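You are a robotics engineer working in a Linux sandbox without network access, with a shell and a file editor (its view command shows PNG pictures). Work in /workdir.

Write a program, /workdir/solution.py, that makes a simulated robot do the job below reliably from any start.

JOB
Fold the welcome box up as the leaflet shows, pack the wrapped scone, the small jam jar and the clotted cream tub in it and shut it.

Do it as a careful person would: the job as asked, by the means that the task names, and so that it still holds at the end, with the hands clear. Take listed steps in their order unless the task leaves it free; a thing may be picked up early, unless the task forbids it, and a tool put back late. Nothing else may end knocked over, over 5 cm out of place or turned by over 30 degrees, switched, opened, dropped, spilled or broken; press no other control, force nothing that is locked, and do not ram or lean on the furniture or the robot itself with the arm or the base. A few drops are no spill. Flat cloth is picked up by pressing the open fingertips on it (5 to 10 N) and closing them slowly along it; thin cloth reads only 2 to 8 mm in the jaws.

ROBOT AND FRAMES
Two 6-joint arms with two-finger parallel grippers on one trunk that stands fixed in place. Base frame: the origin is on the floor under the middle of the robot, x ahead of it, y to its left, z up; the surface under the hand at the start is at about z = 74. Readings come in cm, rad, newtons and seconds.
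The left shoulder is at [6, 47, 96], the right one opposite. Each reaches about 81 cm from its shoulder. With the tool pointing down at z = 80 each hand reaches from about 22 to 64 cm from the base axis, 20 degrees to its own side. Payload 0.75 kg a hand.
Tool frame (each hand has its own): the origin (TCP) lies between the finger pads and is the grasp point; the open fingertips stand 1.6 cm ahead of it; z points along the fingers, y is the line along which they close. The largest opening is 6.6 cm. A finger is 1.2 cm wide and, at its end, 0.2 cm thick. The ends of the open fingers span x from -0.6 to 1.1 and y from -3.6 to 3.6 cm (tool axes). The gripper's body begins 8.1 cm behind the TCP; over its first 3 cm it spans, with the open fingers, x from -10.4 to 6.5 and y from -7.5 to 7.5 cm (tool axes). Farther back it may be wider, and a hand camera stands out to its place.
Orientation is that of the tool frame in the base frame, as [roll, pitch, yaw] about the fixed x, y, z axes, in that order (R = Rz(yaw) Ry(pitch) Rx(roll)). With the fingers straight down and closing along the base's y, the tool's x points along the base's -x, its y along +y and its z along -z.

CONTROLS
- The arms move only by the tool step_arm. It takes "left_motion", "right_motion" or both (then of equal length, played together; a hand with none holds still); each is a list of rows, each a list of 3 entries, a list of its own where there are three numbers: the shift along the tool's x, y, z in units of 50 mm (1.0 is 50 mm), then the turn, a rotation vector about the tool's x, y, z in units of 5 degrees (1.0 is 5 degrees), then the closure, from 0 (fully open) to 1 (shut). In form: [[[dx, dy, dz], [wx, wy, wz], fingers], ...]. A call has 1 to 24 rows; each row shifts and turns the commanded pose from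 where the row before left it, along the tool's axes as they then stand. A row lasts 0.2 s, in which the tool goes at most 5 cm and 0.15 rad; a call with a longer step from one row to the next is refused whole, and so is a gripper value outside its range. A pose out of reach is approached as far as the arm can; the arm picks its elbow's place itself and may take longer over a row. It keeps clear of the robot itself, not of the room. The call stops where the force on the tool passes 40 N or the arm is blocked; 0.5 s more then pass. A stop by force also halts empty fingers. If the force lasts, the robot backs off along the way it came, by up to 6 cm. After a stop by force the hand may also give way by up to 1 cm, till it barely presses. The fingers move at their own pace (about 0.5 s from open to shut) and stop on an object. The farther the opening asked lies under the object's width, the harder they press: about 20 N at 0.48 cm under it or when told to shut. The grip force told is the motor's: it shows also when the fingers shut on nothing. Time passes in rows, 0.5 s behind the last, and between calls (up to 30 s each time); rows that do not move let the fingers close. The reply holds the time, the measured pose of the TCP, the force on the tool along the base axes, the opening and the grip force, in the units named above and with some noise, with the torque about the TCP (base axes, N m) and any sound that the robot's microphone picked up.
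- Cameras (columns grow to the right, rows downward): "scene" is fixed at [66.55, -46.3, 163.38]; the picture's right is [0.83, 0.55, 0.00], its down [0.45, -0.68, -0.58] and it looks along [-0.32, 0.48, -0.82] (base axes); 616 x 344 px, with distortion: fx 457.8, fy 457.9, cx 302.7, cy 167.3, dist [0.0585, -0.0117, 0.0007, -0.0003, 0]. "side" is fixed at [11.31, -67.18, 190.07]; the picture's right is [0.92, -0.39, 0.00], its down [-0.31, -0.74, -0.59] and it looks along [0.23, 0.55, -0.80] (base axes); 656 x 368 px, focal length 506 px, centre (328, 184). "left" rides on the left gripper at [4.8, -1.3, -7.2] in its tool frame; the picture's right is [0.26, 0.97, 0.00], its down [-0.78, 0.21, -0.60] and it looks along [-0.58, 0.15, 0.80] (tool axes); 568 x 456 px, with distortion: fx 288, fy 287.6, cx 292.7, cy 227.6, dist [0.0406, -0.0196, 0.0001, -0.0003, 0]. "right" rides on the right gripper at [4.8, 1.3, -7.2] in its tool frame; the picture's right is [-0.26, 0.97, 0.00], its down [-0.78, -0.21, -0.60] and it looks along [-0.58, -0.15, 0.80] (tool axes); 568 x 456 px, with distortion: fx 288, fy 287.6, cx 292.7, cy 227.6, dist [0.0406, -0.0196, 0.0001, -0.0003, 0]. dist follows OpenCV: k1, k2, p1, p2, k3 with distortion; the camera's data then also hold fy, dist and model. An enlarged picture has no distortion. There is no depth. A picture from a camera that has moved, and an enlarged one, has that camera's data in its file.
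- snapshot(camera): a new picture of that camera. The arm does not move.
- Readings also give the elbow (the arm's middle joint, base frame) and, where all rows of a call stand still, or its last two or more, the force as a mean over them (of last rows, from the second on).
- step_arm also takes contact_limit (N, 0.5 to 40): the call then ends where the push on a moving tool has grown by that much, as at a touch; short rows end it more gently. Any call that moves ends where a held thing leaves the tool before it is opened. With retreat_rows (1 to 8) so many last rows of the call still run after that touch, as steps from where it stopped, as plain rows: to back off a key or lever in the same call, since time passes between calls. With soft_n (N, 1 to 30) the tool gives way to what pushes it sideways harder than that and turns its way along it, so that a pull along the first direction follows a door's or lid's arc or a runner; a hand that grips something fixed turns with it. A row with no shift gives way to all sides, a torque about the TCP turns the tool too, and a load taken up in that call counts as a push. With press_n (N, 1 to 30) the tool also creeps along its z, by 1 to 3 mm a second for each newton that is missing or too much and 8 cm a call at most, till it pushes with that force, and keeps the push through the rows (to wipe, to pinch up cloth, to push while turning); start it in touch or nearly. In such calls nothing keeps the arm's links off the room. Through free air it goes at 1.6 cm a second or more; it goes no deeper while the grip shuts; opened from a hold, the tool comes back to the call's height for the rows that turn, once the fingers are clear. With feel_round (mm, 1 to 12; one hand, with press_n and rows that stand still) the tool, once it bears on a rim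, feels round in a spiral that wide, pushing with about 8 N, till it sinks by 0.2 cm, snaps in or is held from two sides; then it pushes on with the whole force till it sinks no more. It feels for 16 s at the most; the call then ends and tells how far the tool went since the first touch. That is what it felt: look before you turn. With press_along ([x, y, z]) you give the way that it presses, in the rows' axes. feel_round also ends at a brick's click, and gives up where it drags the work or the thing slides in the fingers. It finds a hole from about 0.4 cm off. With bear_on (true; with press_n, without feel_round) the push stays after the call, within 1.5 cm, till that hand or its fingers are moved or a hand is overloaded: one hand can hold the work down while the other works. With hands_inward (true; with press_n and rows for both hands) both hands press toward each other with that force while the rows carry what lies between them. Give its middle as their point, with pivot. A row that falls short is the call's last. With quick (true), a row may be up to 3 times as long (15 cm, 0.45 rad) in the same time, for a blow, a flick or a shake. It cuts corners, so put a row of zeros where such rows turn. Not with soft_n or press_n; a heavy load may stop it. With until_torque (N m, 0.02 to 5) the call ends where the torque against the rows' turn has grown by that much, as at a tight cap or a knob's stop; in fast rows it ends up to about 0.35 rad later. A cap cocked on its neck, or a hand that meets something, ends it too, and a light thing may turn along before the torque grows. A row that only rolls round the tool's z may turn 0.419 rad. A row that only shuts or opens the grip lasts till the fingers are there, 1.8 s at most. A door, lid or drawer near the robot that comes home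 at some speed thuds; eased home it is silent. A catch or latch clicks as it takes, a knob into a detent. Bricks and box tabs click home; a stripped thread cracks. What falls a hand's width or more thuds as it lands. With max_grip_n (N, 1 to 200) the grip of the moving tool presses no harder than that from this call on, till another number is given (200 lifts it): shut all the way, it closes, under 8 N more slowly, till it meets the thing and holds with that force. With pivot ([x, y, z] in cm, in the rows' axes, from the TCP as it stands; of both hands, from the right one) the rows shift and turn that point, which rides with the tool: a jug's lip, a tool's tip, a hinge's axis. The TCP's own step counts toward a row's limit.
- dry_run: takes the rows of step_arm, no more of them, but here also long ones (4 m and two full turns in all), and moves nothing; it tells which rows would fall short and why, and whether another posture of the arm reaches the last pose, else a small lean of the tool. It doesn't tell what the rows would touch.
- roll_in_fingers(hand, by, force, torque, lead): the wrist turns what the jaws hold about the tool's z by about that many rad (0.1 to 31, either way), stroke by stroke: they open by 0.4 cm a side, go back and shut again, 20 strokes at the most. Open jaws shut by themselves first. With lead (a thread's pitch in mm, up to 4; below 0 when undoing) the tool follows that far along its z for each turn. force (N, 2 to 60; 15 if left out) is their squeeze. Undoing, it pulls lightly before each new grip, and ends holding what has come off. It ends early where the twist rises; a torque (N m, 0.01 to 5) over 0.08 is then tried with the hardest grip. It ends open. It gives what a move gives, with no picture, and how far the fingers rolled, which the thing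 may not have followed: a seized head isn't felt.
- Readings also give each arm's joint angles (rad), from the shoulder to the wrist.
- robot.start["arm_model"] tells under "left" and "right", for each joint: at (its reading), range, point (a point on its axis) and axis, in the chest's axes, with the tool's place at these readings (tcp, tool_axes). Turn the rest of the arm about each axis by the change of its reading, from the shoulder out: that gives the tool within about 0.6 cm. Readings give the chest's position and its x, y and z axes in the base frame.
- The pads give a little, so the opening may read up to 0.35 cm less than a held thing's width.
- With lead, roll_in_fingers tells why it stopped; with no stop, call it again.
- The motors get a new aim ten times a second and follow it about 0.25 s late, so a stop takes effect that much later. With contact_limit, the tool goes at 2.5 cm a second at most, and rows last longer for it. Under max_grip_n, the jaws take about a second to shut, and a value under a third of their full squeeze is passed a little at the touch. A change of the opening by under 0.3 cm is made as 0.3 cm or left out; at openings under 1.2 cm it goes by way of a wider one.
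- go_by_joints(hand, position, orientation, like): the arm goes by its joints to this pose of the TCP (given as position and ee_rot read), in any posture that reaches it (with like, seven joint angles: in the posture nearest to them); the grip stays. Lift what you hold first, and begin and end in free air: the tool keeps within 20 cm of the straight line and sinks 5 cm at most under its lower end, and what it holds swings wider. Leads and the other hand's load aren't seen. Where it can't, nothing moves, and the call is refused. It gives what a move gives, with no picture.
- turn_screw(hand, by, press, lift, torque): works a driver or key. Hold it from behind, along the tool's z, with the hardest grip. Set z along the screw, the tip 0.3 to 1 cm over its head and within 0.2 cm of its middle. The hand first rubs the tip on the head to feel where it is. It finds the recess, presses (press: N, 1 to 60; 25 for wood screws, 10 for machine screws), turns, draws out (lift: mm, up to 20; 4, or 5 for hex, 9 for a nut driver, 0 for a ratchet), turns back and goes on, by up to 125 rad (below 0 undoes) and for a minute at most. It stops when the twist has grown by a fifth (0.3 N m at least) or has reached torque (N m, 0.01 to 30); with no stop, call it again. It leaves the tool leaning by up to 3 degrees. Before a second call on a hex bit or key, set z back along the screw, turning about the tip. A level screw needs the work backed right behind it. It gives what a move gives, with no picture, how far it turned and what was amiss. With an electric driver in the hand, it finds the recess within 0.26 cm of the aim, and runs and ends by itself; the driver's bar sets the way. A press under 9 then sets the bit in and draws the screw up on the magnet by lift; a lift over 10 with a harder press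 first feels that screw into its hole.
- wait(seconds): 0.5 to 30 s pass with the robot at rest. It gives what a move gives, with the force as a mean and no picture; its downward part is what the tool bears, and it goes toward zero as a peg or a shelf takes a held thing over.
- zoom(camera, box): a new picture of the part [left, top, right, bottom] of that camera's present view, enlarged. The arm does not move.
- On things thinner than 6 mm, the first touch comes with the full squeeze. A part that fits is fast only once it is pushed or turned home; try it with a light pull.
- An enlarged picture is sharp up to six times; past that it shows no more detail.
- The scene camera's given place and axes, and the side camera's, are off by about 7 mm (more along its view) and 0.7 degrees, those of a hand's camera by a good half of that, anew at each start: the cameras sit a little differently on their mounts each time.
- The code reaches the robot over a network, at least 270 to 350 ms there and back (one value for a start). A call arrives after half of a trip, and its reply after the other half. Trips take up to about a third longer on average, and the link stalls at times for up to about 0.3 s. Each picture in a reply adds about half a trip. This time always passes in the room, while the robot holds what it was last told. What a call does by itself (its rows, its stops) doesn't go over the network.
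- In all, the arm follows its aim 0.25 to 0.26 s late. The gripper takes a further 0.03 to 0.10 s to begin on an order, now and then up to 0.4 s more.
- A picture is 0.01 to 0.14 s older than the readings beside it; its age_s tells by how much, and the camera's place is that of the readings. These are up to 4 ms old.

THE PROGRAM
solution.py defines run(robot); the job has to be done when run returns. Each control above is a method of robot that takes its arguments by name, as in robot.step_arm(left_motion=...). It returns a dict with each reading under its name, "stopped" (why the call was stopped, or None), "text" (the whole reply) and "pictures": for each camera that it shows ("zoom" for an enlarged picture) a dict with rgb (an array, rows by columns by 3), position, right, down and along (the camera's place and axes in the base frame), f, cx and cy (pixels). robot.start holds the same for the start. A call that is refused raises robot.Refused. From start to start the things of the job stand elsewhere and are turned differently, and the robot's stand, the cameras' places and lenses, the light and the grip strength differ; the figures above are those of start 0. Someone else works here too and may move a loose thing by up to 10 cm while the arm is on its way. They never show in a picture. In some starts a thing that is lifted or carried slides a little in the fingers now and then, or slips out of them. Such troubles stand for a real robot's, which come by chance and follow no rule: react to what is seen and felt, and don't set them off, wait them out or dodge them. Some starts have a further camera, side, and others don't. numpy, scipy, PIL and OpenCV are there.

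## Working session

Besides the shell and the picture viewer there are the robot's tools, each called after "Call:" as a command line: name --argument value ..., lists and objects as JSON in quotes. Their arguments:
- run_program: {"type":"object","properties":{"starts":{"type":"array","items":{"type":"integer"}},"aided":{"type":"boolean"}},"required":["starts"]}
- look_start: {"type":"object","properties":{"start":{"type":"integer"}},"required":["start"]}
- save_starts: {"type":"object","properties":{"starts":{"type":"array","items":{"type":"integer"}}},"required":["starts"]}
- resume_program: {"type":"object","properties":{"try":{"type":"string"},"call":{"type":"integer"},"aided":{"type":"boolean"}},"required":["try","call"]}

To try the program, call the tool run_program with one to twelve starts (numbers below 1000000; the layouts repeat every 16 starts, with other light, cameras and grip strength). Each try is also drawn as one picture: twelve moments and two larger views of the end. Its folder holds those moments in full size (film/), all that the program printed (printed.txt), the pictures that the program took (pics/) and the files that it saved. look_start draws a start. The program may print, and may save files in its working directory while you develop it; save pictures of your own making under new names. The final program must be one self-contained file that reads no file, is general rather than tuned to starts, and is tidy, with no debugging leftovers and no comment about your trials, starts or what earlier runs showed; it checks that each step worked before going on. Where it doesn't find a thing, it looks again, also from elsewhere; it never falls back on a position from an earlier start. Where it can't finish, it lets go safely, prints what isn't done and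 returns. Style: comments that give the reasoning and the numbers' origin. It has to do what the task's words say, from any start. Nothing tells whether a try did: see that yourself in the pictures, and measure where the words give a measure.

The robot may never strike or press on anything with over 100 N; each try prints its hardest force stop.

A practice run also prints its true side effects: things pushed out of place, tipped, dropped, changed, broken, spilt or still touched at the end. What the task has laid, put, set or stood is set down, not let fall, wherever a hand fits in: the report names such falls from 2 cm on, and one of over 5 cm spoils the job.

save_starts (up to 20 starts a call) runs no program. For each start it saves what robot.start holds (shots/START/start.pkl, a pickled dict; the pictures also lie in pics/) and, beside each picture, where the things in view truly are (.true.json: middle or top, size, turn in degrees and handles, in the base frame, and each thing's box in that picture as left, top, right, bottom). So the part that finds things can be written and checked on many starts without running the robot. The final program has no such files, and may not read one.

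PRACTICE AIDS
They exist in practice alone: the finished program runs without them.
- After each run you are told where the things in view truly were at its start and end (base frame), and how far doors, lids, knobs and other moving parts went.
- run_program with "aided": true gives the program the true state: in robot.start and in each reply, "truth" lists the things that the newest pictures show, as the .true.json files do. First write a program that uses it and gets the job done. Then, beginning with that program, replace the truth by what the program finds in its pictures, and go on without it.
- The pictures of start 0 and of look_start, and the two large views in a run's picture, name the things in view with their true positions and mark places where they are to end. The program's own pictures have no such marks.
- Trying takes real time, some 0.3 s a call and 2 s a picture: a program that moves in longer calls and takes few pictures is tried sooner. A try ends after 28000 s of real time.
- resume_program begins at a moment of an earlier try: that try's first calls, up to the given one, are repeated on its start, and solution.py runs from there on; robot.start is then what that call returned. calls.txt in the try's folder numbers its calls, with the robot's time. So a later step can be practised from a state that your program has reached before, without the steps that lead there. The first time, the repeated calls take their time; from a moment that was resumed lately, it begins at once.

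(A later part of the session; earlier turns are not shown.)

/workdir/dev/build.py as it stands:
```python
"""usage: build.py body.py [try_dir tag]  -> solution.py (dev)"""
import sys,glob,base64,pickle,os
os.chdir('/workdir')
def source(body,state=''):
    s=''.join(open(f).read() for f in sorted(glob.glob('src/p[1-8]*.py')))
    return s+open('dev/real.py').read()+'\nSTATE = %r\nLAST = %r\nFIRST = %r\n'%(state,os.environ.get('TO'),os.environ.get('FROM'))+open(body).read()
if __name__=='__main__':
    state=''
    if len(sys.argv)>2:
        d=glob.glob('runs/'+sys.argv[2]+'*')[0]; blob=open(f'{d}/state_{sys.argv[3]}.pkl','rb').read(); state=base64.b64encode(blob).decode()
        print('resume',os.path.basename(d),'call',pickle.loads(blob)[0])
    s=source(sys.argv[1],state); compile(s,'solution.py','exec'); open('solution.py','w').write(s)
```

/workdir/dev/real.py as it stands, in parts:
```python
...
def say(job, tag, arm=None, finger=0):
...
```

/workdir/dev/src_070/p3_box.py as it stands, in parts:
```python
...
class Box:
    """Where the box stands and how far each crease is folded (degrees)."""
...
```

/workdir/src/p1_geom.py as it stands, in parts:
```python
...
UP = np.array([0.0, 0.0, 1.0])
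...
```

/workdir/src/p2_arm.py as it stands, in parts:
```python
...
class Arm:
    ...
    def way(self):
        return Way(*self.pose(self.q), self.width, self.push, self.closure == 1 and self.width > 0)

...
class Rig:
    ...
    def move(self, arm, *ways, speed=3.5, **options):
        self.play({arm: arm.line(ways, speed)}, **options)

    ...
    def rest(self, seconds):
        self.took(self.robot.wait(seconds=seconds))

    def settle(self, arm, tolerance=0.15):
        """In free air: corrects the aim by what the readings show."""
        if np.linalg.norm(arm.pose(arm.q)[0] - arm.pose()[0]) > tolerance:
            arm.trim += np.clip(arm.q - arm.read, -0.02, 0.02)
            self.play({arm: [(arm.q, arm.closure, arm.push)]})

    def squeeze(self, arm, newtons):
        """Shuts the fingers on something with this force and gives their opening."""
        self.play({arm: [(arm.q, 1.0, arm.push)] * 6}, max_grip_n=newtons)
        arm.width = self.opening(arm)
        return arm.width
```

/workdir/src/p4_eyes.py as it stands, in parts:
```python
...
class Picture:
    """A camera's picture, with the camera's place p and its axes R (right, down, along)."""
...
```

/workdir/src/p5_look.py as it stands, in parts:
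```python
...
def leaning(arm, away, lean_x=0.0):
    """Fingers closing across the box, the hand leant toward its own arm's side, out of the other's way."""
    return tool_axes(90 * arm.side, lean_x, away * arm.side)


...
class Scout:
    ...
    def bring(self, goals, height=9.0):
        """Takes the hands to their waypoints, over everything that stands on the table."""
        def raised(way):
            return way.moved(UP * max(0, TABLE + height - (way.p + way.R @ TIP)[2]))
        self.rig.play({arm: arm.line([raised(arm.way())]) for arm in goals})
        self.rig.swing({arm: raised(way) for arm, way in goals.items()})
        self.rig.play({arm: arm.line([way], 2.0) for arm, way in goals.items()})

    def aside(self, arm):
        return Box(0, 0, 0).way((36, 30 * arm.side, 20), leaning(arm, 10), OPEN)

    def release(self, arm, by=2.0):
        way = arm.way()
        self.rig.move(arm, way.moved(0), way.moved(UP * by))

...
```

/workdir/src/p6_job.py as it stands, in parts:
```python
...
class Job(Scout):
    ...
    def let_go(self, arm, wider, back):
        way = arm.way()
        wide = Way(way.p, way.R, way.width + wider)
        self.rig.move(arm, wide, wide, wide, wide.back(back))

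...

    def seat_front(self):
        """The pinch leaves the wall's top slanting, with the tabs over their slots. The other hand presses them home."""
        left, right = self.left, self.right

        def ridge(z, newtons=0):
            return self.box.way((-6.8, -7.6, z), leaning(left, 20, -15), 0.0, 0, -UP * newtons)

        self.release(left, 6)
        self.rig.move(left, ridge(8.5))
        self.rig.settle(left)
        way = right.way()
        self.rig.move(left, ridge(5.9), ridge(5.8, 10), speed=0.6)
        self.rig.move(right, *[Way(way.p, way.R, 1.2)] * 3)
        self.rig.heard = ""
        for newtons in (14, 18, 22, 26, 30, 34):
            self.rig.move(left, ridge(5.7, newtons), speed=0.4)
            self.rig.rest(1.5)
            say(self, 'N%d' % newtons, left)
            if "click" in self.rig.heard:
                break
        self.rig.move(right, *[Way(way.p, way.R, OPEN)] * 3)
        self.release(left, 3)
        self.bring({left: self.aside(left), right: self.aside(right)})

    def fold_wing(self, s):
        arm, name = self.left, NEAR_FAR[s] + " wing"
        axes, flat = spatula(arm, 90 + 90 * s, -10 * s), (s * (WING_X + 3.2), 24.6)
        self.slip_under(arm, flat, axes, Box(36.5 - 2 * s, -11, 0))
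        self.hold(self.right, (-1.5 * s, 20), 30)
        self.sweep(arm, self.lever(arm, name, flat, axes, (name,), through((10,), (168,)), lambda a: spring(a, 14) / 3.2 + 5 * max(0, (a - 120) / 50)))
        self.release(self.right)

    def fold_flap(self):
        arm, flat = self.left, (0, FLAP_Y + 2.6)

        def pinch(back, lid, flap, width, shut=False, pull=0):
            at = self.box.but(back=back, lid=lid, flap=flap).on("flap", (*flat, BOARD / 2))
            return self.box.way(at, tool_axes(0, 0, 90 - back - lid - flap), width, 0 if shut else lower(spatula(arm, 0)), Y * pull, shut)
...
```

Call:
resume_program --try "075_start13" --call 484 --aided true

```text
start 13: the program crashed; ended at 982 s after 77 calls; force stops 1, the hardest at 40 N; side effects: cream tea box front is still touched; cream tea box inner is still touched; picture: runs/076_start13/film.png
truly, at the start (base frame, cm): welcome box middle [36.5, 9.6, 74.1], turned 8.0 degrees; wrapped scone middle [56.1, -11.2, 75.5], turned 140.0 degrees; welcome box inside top [36.5, 9.8, 74.3], turned 8.0 degrees; small jam jar middle [37.9, -16.4, 75.6], turned 19.0 degrees; clotted cream tub middle [36.8, -26.2, 75.3], turned -172.0 degrees; welcome box left side middle [25.3, 8.0, 74.1], turned to -0.0 degrees (shut 90.0, open 0.0); welcome box front wall middle [38.1, -1.1, 74.1], turned to -0.0 degrees (shut 90.0, open 0.0); welcome box back wall middle [34.9, 20.3, 74.1], turned to -0.0 degrees (shut 90.0, open 0.0); welcome box wall top middle [38.5, -4.0, 74.1], turned to -0.0 degrees (shut 90.0, open 0.0); welcome box left front ear middle [26.9, -2.7, 74.1], turned to -0.0 degrees (shut 90.0, open 0.0); welcome box right side middle [47.7, 11.3, 74.1], turned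 to -0.0 degrees (shut 90.0, open 0.0); welcome box left back ear middle [23.7, 18.6, 74.1], turned to 0.0 degrees (shut 90.0, open 0.0); welcome box inner wall middle [38.9, -7.0, 74.1], turned to -0.0 degrees (shut 90.0, open 0.0); welcome box right front ear middle [49.2, 0.6, 74.1], turned to -0.0 degrees (shut 90.0, open 0.0); welcome box right back ear middle [46.1, 21.9, 74.1], turned to 0.0 degrees (shut 90.0, open 0.0); welcome box lid middle [33.4, 30.5, 74.1], turned to 0.0 degrees (shut 90.0, open 0.0)
truly, at the end (base frame, cm): welcome box middle [37.6, -5.8, 74.2], turned 0.0 degrees; wrapped scone middle [56.1, -11.2, 75.5], turned 140.0 degrees; welcome box inside top [37.6, -5.6, 74.3], turned 0.0 degrees; small jam jar middle [54.6, -25.2, 75.6], turned -1.0 degrees; clotted cream tub middle [61.2, -21.5, 75.3], turned 179.0 degrees; welcome box inner wall middle [37.6, -13.1, 77.1], turned to 110.0 degrees (shut 90.0, open 0.0); welcome box front wall middle [37.6, -14.0, 76.8], turned to 89.7 degrees (shut 90.0, open 0.0); welcome box wall top middle [37.6, -13.7, 79.6], turned to 64.5 degrees (shut 90.0, open 0.0); welcome box right front ear middle [43.3, -13.6, 76.8], turned to 89.6 degrees (shut 90.0, open 0.0); welcome box left front ear middle [32.0, -13.7, 76.7], turned to 89.6 degrees (shut 90.0, open 0.0); welcome box left side middle [29.0, -5.9, 76.8], turned to 91.6 degrees (shut 90.0, open 0.0); welcome box right side middle [46.2, -5.8, 76.8], turned to 90.8 degrees (shut 90.0, open 0.0); welcome box left back ear middle [31.9, 2.0, 76.7], turned to 89.8 degrees (shut 90.0, open 0.0); welcome box right back ear middle [43.2, 2.1, 76.8], turned to 88.8 degrees (shut 90.0, open 0.0); welcome box back wall middle [37.5, 5.0, 74.2],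 turned to -0.0 degrees (shut 90.0, open 0.0); welcome box left lid wing middle [27.2, 15.6, 74.2], turned to 0.4 degrees (shut 90.0, open 0.0)
truly, parts that move: welcome box left side turns from 90 (shut) to 0 (open) degrees: -0 at the start, -0 to 159.9 on the way, 91.6 at the end; welcome box front wall turns from 90 (shut) to 0 (open) degrees: -0 at the start, -0 to 90.6 on the way, 89.7 at the end; welcome box back wall turns from 90 (shut) to 0 (open) degrees: -0 at the start, -2 to 4 on the way, -0 at the end; welcome box wall top turns from 90 (shut) to 0 (open) degrees: -0 at the start, -0 to 70 on the way, 64.5 at the end; welcome box left front ear turns from 90 (shut) to 0 (open) degrees: -0 at the start, -75.1 to 156.4 on the way, 89.6 at the end; welcome box right side turns from 90 (shut) to 0 (open) degrees: -0 at the start, -0 to 160.9 on the way, 90.8 at the end; welcome box left back ear turns from 90 (shut) to 0 (open) degrees: 0 at the start, -75.1 to 153.2 on the way, 89.8 at the end; welcome box inner wall turns from 90 (shut) to 0 (open) degrees: -0 at the start, -0 to 137 on the way, 110 at the end
t call 484 t=834]
pinched tip[2.86, -15.91, 3.88] F[5, -2, 1] w0.18 box(37.6 -5.6 0.1 t0) front=21 top=7 inner=6 ns=92 nfe=91 nbe=90 fs=90 ffe=90 fbe=89
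hook tip[2.74, -13.24, 3.39] F[-5, -2, 4] w0.22 box(37.6 -5.5 0.1 t0) front=7 top=10 inner=94 ns=92 nfe=91 nbe=90 fs=90 ffe=90 fbe=89
wall tip[2.71, -10.88, 7.02] F[-8, -11, 2] w0.22 box(37.6 -5.5 0.1 t0) front=50 top=4 inner=62 ns=92 nfe=91 nbe=90 fs=90 ffe=90 fbe=89
END front  box(37.6 -5.5 0.2 t0) front=25 inner=54 ns=92 nfe=91 nbe=90 fs=90 ffe=90 fbe=89
[roll call 534 t=930]
squeezed tip[1.94, -7.29, 1.94] F[-2, 2, 8] w1.00 box(37.6 -5.5 0.2 t0) front=91 top=51 inner=125 ns=92 nfe=90 fs=91 ffe=90
END roll  box(37.6 -5.5 0.2 t0) front=91 top=51 inner=125 ns=92 nfe=90 fs=91 ffe=90
[seat call 548 t=958]
N14 tip[-6.88, -7.64, 5.77] F[-5, 13, 20] w0.00 box(37.6 -5.5 0.2 t0) front=90 top=70 inner=107 ns=92 nfe=90 fs=91 ffe=90
N18 tip[-6.88, -7.64, 5.76] F[-3, 6, 25] w0.00 box(37.6 -5.5 0.2 t0) front=90 top=70 inner=107 ns=92 nfe=90 fs=91 ffe=90
N22 tip[-6.87, -7.65, 5.75] F[2, -4, 31] w0.00 box(37.6 -5.5 0.2 t0) front=90 top=70 inner=107 ns=92 nfe=90 fs=91 ffe=90
N26 tip[-6.89, -7.62, 5.75] F[-3, 8, 32] w0.00 box(37.6 -5.5 0.2 t0) front=90 top=70 inner=107 ns=92 nfe=90 fs=91 ffe=90
   STOP stopped in row 1 (left hand): the force on the tool passed its limit at 40 N (the readings are from after the stop); the commanded pose is now the measured one
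Traceback (most recent call last):
  File "solution.py", line 1449, in run
    true_look(j); j.at = f.__name__; mark(j, j.at); f(j); say(j, 'END ' + j.at)
                                                    ~^^^
  File "solution.py", line 1423, in seat
    j.seat_front(); both(j)
    ~~~~~~~~~~~~^^
  File "solution.py", line 1091, in seat_front
    self.rig.move(left, ridge(5.7, newtons), speed=0.4)
    ~~~~~~~~~~~~~^^^^^^^^^^^^^^^^^^^^^^^^^^^^^^^^^^^^^^
  File "solution.py", line 314, in move
    self.play({arm: arm.line(ways, speed)}, **options)
    ~~~~~~~~~^^^^^^^^^^^^^^^^^^^^^^^^^^^^^^^^^^^^^^^^^
  File "solution.py", line 307, in play
    raise Stopped(reply["stopped"])
<run_path>.Stopped: stopped in row 1 (left hand): the force on the tool passed its limit at 40 N (the readings are from after the stop); the commanded pose is now the measured one
```

```bash
cd /workdir; for r in 056 057 058 059; do echo == $r; grep -v '^\[' runs/${r}_start5/printed.txt | cut -c1-130 | head -14; done; tail -16 runs/076_start13/calls.txt
```

```text
== 056
alone tip[1.95, -7.4, 1.74] F[-5, 0, 9] w0.82 box(37.7 -5.7 1.0 t1) front=90 top=59 inner=120
lean0 N8 tip[1.95, -7.43, 1.7] F[6, 10, 19] w0.82 box(37.7 -5.7 1.0 t1) front=90 top=60 inner=120
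lean0 N16 tip[1.94, -7.38, 1.7] F[0, 3, 25] w0.82 box(37.7 -5.8 1.0 t1) front=90 top=60 inner=119
lean8 N12 tip[1.92, -7.35, 1.57] F[-8, -5, 20] w0.94 box(37.7 -5.8 1.0 t0) front=90 top=61 inner=119
lean16 N12 tip[1.89, -7.32, 1.35] F[-8, -8, 20] w1.46 box(37.7 -5.8 1.0 t0) front=90 top=61 inner=118
lean24 N12 tip[1.74, -7.28, 0.95] F[-9, -11, 21] w2.14 box(37.8 -5.8 1.0 t0) front=90 top=61 inner=118
free  box(37.9 -4.9 1.1 t11) front=89 top=43 inner=115 back=4
== 057
0.88
light tip[1.9, -7.36, 1.72] F[-1, 4, 10] w0.88 box(37.8 -5.7 1.1 t0) front=90 top=60 inner=120
N4 tip[-7.07, -7.51, 5.91] F[-1, 3, 12] w0.00 box(37.8 -5.7 1.0 t0) front=90 top=61 inner=119
N8 tip[-7.07, -7.44, 5.88] F[3, -9, 17] w0.00 box(37.8 -5.8 1.1 t1) front=90 top=63 inner=116
N12 tip[-7.09, -7.39, 5.82] F[3, -7, 21] w0.00 box(37.8 -5.8 1.1 t0) front=90 top=67 inner=113
N16 tip[-7.08, -7.42, 5.8] F[1, 1, 24] w0.00 box(37.8 -5.8 1.0 t0) front=90 top=69 inner=111
N20 tip[-7.09, -7.42, 5.78] F[4, -7, 29] w0.00 box(37.8 -5.8 1.0 t0) front=90 top=71 inner=109
N25 tip[-7.08, -7.32, 5.63] F[1, -2, 31] w0.00 box(37.9 -5.9 0.3 t0) front=90 top=85 inner=96
opened tip[2.12, -6.07, 1.3] F[1, 0, 3] w4.01 box(37.9 -5.9 0.1 t0) front=90 top=94 inner=86
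free  box(37.9 -5.9 0.2 t0) front=90 top=93 inner=86
== 058
pressed tip[-7.21, -7.35, 5.8] F[4, -11, 25] w0.00 box(37.9 -5.8 1.1 t1) front=90 top=68 inner=112 ns=92 nfe~90 fs=91 ffe~90
eased tip[2.02, -7.22, 1.45] F[2, 2, 3] w1.26 box(38.0 -6.0 0.0 t0) front=90 top=70 inner=109 ns=92 nfe~90 fs=91 ffe~90
{'stopped': None, 'time_s': 527.0, "right joints allow a turn about the tool's z of": [2.094, -3.84], 'chest position': [-0.04, 0.
pressed tip[-7.25, -7.21, 5.78] F[-5, 12, 27] w0.00 box(38.1 -6.1 -0.2 t0) front=90 top=69 inner=109 ns=92 nfe~90 fs=91 ffe~90
{'stopped': None, 'time_s': 532.4, 'chest position': [-0.03, 0.0, 96.01], 'chest axes': [[1.0, 0.0, 0.0003], [0.0, 1.0, -0.0001], 
END seat  box(38.0 -6.4 -0.8 t0) front=52 top=39 inner=79 ns=92 nfe~90 fs=91 ffe~90
under tip[-10.8, 25.16, 0.54] F[-4, 5, 6] w6.59 box(38.4 -11.5 0.7 t9) front=52 top=39 inner=79 back=-2
pushed [-0.2 -0.5  0.8] tip[-5.42, 24.86, 1.41] F[-4, 3, -3] w6.58 box(39.5 -11.4 2.1 t0) front~52 top~39 inner=78
END nwing  box(39.5 -11.4 2.1 t0) front~52 top~39 inner=78
under tip[11.67, 24.82, 0.65] F[-10, 5, 6] w6.59 box(34.6 -11.7 0.7 t10) front=51 top~39 inner=78 back=-2
pushed [ 0.6 -0.2  0.8] tip[4.63, 24.99, 1.29] F[7, -1, -4] w6.58 box(34.4 -11.8 -1.9 t0) front~51 top~39 inner=78 fw=166
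END fwing  box(34.3 -11.6 -1.9 t0) front~51 top~39 inner=78 fw=99
under tip[0.04, 31.83, 0.53] F[-8, 4, 6] w6.59 box(36.5 -11.6 -0.1 t10) front=51 top~39 inner=78 back=-2 fw=94
pushed [ 0.5 -0.1  0.8] tip[-0.45, 27.29, 0.5] F[-6, 5, 10] w6.52 box(36.9 -12.0 1.1 t0) front~51 top~39 inner=78 flap=172 fw=94
== 059
N10 tip[-6.94, -7.43, 5.89] F[1, -3, 18] w0.00 box(37.7 -5.7 1.0 t1) front=90 top=59 inner=120
eased tip[2.03, -7.26, 1.51] F[1, 5, 3] w1.24 box(37.9 -5.8 0.1 t0) front=90 top=63 inner=115
N14 tip[-7.04, -7.31, 5.83] F[-4, 13, 19] w0.00 box(37.9 -5.9 0.2 t0) front=90 top=68 inner=111
    tip[-7.03, -7.32, 5.81] F[-3, 11, 20] w0.00 box(37.9 -5.9 0.1 t0) front=90 top=70 inner=110
N18 tip[-7.03, -7.41, 5.77] F[1, 2, 29] w0.00 box(37.9 -5.9 0.0 t1) front=90 top=71 inner=109
    tip[-7.03, -7.36, 5.78] F[-2, 7, 25] w0.00 box(37.9 -5.9 0.0 t0) front=90 top=71 inner=108
   SOUND heard: click, click
N22 tip[-7.04, -7.32, 5.63] F[0, 3, 29] w0.00 box(37.9 -5.9 0.0 t0) front=90 top=84 inner=96
    tip[-7.03, -7.29, 5.55] F[2, 0, 28] w0.00 box(37.9 -5.9 -0.1 t0) front=90 top=92 inner=89
opened tip[2.02, -4.86, 1.23] F[-4, -3, 1] w6.60 box(37.9 -5.9 -0.1 t0) front=90 top=94 inner=86
free  box(37.9 -6.0 -0.1 t0) front=90 top=93 inner=86
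546 953.7 s step_arm
547 955.6 s step_arm
548 957.6 s step_arm
549 959.9 s step_arm
550 961.5 s step_arm
551 964.1 s step_arm
552 966.6 s step_arm
553 967.6 s step_arm
554 970.0 s wait
555 971.0 s step_arm
556 973.4 s wait
557 974.4 s step_arm
558 976.9 s wait
559 978.0 s step_arm
560 980.4 s wait
561 981.7 s step_arm
```

```bash
cd /workdir; python3 - <<'EOF'
s=open('src/p6_job.py').read()
old=s[s.index("    def seat_front(self):"):s.index("    def fold_wing(self")]
new='''    def seat_front(self):
        """The pinch leaves the wall's top slanting, with the tabs over their slots. It is eased, so
        that the inner wall can slide, while the other hand presses the tabs into the slots' mouths.
        They snap home at up to 25 N; if one hand is not enough, both press."""
        left, right = self.left, self.right

        def ridge(arm, z, newtons=0):
            return self.box.way((-6.5 * arm.side, -7.6, z), leaning(arm, 20, -15 * arm.side), 0.0, 0, -UP * newtons)

        self.release(left, 6)
        self.rig.move(left, ridge(left, 8.5))
        self.rig.settle(left)
        self.rig.move(left, ridge(left, 5.9), ridge(left, 5.8, 8), speed=0.6)
        self.rig.squeeze(right, 6)
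        self.rig.heard = ""
        for newtons in (14, 20):
            self.rig.move(left, ridge(left, 5.7, newtons), speed=0.4)
            self.rig.rest(1.5)
            say(self, 'N%d' % newtons, right, 1)
        self.let_go(right, 2.5, 7)
        self.rig.rest(1)
        say(self, 'open', left)
        if "click" not in self.rig.heard:
            self.bring({right: ridge(right, 8)})
            self.rig.settle(right)
            self.rig.move(right, ridge(right, 5.8), speed=0.6)
            for newtons in (7, 14, 21):
                self.rig.move(right, ridge(right, 5.7, newtons), speed=0.4)
                self.rig.rest(1.5)
                say(self, 'R%d' % newtons, right)
                if "click" in self.rig.heard:
                    break
            self.release(right, 3)
        self.release(left, 3)
        self.bring({left: self.aside(left), right: self.aside(right)})

'''
open('src/p6_job.py','w').write(s.replace(old,new))
EOF
python3 dev/build.py dev/body.py 076 seat
```

```text
resume 076_start13 call 548
```

Call:
resume_program --try "076_start13" --call 548 --aided true

```text
start 13: the program ran to its end; ended at 1581 s after 358 calls; force stops 0; side effects: none; picture: runs/077_start13/film.png
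truly, at the start (base frame, cm): welcome box middle [36.5, 9.6, 74.1], turned 8.0 degrees; wrapped scone middle [56.1, -11.2, 75.5], turned 140.0 degrees; welcome box inside top [36.5, 9.8, 74.3], turned 8.0 degrees; small jam jar middle [37.9, -16.4, 75.6], turned 19.0 degrees; clotted cream tub middle [36.8, -26.2, 75.3], turned -172.0 degrees; welcome box left side middle [25.3, 8.0, 74.1], turned to -0.0 degrees (shut 90.0, open 0.0); welcome box front wall middle [38.1, -1.1, 74.1], turned to -0.0 degrees (shut 90.0, open 0.0); welcome box back wall middle [34.9, 20.3, 74.1], turned to -0.0 degrees (shut 90.0, open 0.0); welcome box wall top middle [38.5, -4.0, 74.1], turned to -0.0 degrees (shut 90.0, open 0.0); welcome box left front ear middle [26.9, -2.7, 74.1], turned to -0.0 degrees (shut 90.0, open 0.0); welcome box right side middle [47.7, 11.3, 74.1], turned to -0.0 degrees (shut 90.0, open 0.0); welcome box left back ear middle [23.7, 18.6, 74.1], turned to 0.0 degrees (shut 90.0, open 0.0); welcome box inner wall middle [38.9, -7.0, 74.1], turned to -0.0 degrees (shut 90.0, open 0.0); welcome box right front ear middle [49.2, 0.6, 74.1], turned to -0.0 degrees (shut 90.0, open 0.0); welcome box right back ear middle [46.1, 21.9, 74.1], turned to 0.0 degrees (shut 90.0, open 0.0); welcome box lid middle [33.4, 30.5, 74.1], turned to 0.0 degrees (shut 90.0, open 0.0)
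truly, at the end (base frame, cm): welcome box middle [35.7, 4.0, 74.1], turned 0.0 degrees; wrapped scone middle [32.2, 6.3, 75.8], turned 103.0 degrees; small jam jar middle [35.4, 1.4, 75.9], turned 65.0 degrees; clotted cream tub middle [39.2, 6.1, 75.6], turned 154.0 degrees; welcome box left lid wing middle [27.9, 4.4, 77.3], turned to 102.8 degrees (shut 90.0, open 0.0); welcome box left side middle [27.1, 4.0, 76.8], turned to 91.3 degrees (shut 90.0, open 0.0); welcome box lid middle [35.7, 4.7, 79.3], turned to 93.1 degrees (shut 90.0, open 0.0); welcome box left back ear middle [30.0, 11.8, 76.7], turned to 89.5 degrees (shut 90.0, open 0.0); welcome box left front ear middle [30.0, -3.8, 76.7], turned to 89.6 degrees (shut 90.0, open 0.0); welcome box wall top middle [35.7, -3.8, 79.5], turned to 89.7 degrees (shut 90.0, open 0.0); welcome box back wall middle [35.6, 12.3, 76.8], turned to 87.7 degrees (shut 90.0, open 0.0); welcome box lid flap middle [35.7, -3.0, 77.0], turned to 86.7 degrees (shut 90.0, open 0.0); welcome box inner wall middle [35.7, -3.5, 76.8], turned to 89.6 degrees (shut 90.0, open 0.0); welcome box front wall middle [35.7, -4.2, 76.8], turned to 89.5 degrees (shut 90.0, open 0.0); welcome box right back ear middle [41.3, 11.9, 76.8], turned to 89.5 degrees (shut 90.0, open 0.0); welcome box right lid wing middle [43.5, 4.4, 77.3], turned to 100.7 degrees (shut 90.0, open 0.0)
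truly, parts that move: welcome box left side turns from 90 (shut) to 0 (open) degrees: -0 at the start, -0 to 91.9 on the way, 91.3 at the end; welcome box front wall turns from 90 (shut) to 0 (open) degrees: -0 at the start, -0 to 90.6 on the way, 89.5 at the end; welcome box back wall turns from 90 (shut) to 0 (open) degrees: -0 at the start, -2.3 to 90.5 on the way, 87.7 at the end; welcome box wall top turns from 90 (shut) to 0 (open) degrees: -0 at the start, -0 to 89.9 on the way, 89.7 at the end; welcome box left front ear turns from 90 (shut) to 0 (open) degrees: -0 at the start, -0 to 91.3 on the way, 89.6 at the end; welcome box right side turns from 90 (shut) to 0 (open) degrees: -0 at the start, -0 to 90.8 on the way, 90.8 at the end; welcome box left back ear turns from 90 (shut) to 0 (open) degrees: 0 at the start, 0 to 90 on the way, 89.5 at the end; welcome box inner wall turns from 90 (shut) to 0 (open) degrees: -0 at the start, -0 to 137 on the way, 89.6 at the end
e=90 fs=91 ffe=90
END seat  box(37.6 -5.5 0.8 t0) front=90 top=90 inner=89 ns=91 nfe=90 fs~91 ffe=90
[nwing call 584 t=1014]
END nwing  box(39.2 -11.4 2.1 t0) front=90 top=90 inner=89
[fwing call 648 t=1119]
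END fwing  box(35.1 -11.5 3.9 t0) front=90 top=90 inner=89 fw~101
[flap call 713 t=1230]
pinched tip[0.01, 29.91, 7.95] F[-5, -2, 3] w0.22 box(35.5 4.4 0.8 t0) front=90 top=90 inner=89 back~2 lid=9 flap=13 fw~101
hook tip[-0.18, 27.89, 4.0] F[-8, 2, 2] w0.30 box(35.5 4.4 0.2 t0) front=90 top=90 inner=89 back~2 lid=3 flap=101 fw=101
wall tip[-0.14, 13.27, 21.35] F[-10, 12, -3] w0.22 box(35.5 4.4 0.1 t0) front=90 top=90 inner=89 back=62 lid=10 flap=61 fw~101
END flap  box(35.5 4.4 0.0 t0) front=90 top=90 inner=89 back=25 flap=58 fw=101
[pack call 776 t=1354]
scone 5.48  box(35.5 4.4 -0.1 t0) front=90 top=90 inner=89 back~25 flap=58 fw=101
tub 4.96  box(35.5 4.5 -0.1 t0) front=90 top=90 inner=89 back=25 flap=58 fw=101
vantage the right hand cannot reach [39.0, 7.0, 91.0]
vantage the right hand cannot reach [39.0, 7.0, 91.0]
jar 4.00  box(35.5 4.5 -0.1 t0) front=90 top=90 inner=89 back=25 flap=58 fw=101
END pack  box(35.5 4.5 -0.1 t0) front=90 top=90 inner=89 back=25 flap=58 fw=101
[shut call 838 t=1461]
END shut  box(35.6 4.6 0.0 t0) back=90 lid=64 flap=56 fs~91 fw=101
[tuck call 863 t=1512]
took tip[2.92, -3.0, 10.46] F[12, 16, 0] w6.55 box(35.6 4.6 0.0 t0) back=90 lid=66 flap=58 fs=91 fw=101
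behind tip[0.89, 8.64, 4.09] F[-8, 6, 4] w5.00 box(35.6 4.6 0.0 t0) back=90 lid=66 flap=58 fs=91 fw=101
near tip[3.03, -8.42, 10.19] F[-11, -17, 0] w5.40 box(35.6 4.6 0.0 t0) back=90 lid=67 flap=58 fs=91 fw=101
bent tip[2.91, -5.38, 9.11] F[11, 9, -2] w3.40 box(35.6 4.2 0.1 t0) back=90 lid=64 flap=124 fs=91 fw=101
bent tip[2.86, -5.84, 6.7] F[3, 0, 6] w3.44 box(35.6 4.2 0.2 t0) back=90 lid=74 flap=125 fs=91 fw=101
in tip[2.84, -3.05, 8.51] F[-10, -10, 2] w6.59 box(35.6 4.2 0.0 t0) back=89 lid=76 flap=96 fs=91 fw=101
l84 tip[2.83, -3.58, 6.75] F[1, 3, 4] w6.59 box(35.6 4.2 -0.1 t0) back=90 lid=84 flap=95 fs~91 fw=101
l89 tip[2.84, -3.73, 5.65] F[2, 3, 5] w6.59 box(35.6 4.2 -0.1 t0) back=90 lid=90 flap=91 fs~91 fw=101
l91 tip[2.89, -3.8, 5.15] F[2, 2, 4] w6.59 box(35.6 4.2 -0.1 t0) back=90 lid=92 flap=88 fs~91 fw=101
l92 tip[2.88, -3.8, 5.1] F[-1, 2, 7] w6.59 box(35.6 4.2 -0.1 t0) back=90 lid=93 flap=88 fs~91 fw=101
free  box(35.6 4.2 -0.1 t0) back=88 lid=93 flap=87 fs~91 fw=101
END tuck  box(35.6 4.2 0.0 t0) back=88 lid=93 flap=87 fs~91 fw=101
[next call 906 t=1581]
```

```bash
cd /workdir; head -8 runs/077_start13/printed.txt | cut -c1-140; cp -r src dev/src_077; ls runs/07[567]_start13/look* | wc -l
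cat > dev/looks.py <<'EOF'
import pickle,glob,sys,time
from PIL import Image
exec(''.join(open(f).read() for f in sorted(glob.glob('/workdir/src/p[1-5]*.py'))))
np.set_printoptions(precision=2,suppress=True,linewidth=200)
def load(f):
    d=pickle.load(open(f,'rb')); d['file']=f
    d['P']=[Picture(p,(p['p'],p['R'])) for p in d['pics']]; d['T']=Box(*d['true']); d['G']=Box(*d['guess']); return d
def files(pat): return sorted(sum((glob.glob('/workdir/runs/%s*/look_*.pkl'%p) for p in pat.split()),[]))
def tile(ims,cols,out='/tmp/a.png'):
    ims=list(ims)
    while len(ims)%cols: ims.append(ims[0]*0)
    Image.fromarray(np.vstack([np.hstack(ims[i:i+cols]) for i in range(0,len(ims),cols)])).save(out)
EOF
python3 - <<'EOF'
exec(open('/workdir/dev/looks.py').read())
F=files('075 076 077')
for i,f in enumerate(F):
    d=pickle.load(open(f,'rb')); print(i,f[-8:-4],d['at'],d['tag'],end=' | ')
EOF
```

```text
[seat call 548 t=958]
N14 tip[1.93, -7.48, 1.79] F[-4, -2, 6] w0.89 box(37.6 -5.5 0.8 t0) front=90 top=64 inner=116 ns=92 nfe=90 fs=91 ffe=90
N20 tip[1.95, -7.49, 1.72] F[-2, -2, 7] w0.89 box(37.6 -5.5 0.8 t0) front=90 top=71 inner=110 ns=92 nfe=90 fs=91 ffe=90
   SOUND heard: click, click
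open tip[-6.59, -7.46, 5.54] F[2, -4, 26] w0.00 box(37.6 -5.5 0.8 t0) front=90 top=89 inner=91 ns=91 nfe=90 fs=91 ffe=90
END seat  box(37.6 -5.5 0.8 t0) front=90 top=90 inner=89 ns=91 nfe=90 fs~91 ffe=90
[nwing call 584 t=1014]
END nwing  box(39.2 -11.4 2.1 t0) front=90 top=90 inner=89
48
0 0073 park scone | 1 0077 park jar | 2 0092 park tub | 3 0114 near left | 4 0134 near left | 5 0146 near left | 6 0172 near left | 7 0183 near right | 8 0202 far left | 9 0221 far left | 10 0233 far left | 11 0259 far left | 12 0270 far right | 13 0289 fears right | 14 0313 fears left | 15 0324 fears right | 16 0342 fears left | 17 0366 fears left | 18 0377 fears right | 19 0396 bears left | 20 0420 bears left | 21 0431 bears right | 22 0449 bears right | 23 0473 bears left | 24 0484 bears right | 25 0504 front right | 26 0505 front right | 27 0534 front right | 28 0573 seat left | 29 0584 seat right | 30 0602 nwing left | 31 0637 nwing left | 32 0648 nwing right | 33 0666 fwing left | 34 0702 fwing left | 35 0713 fwing right | 36 0731 flap left | 37 0765 flap left | 38 0776 flap right | 39 0783 pack scone | 40 0801 pack right | 41 0805 pack tub | 42 0817 pack right | 43 0821 pack jar | 44 0838 pack right | 45 0851 shut left | 46 0895 tuck left | 47 0906 tuck right | 
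```

```bash
cd /workdir; python3 - <<'EOF'
exec(open('/workdir/dev/looks.py').read())
F=files('075 076 077')
tile([pickle.load(open(F[i],'rb'))['pics'][0]['rgb'] for i in (5,7,13,16,20,24,27,35,37,42,45,47)],4)
EOF
```

```text
(no output)
```

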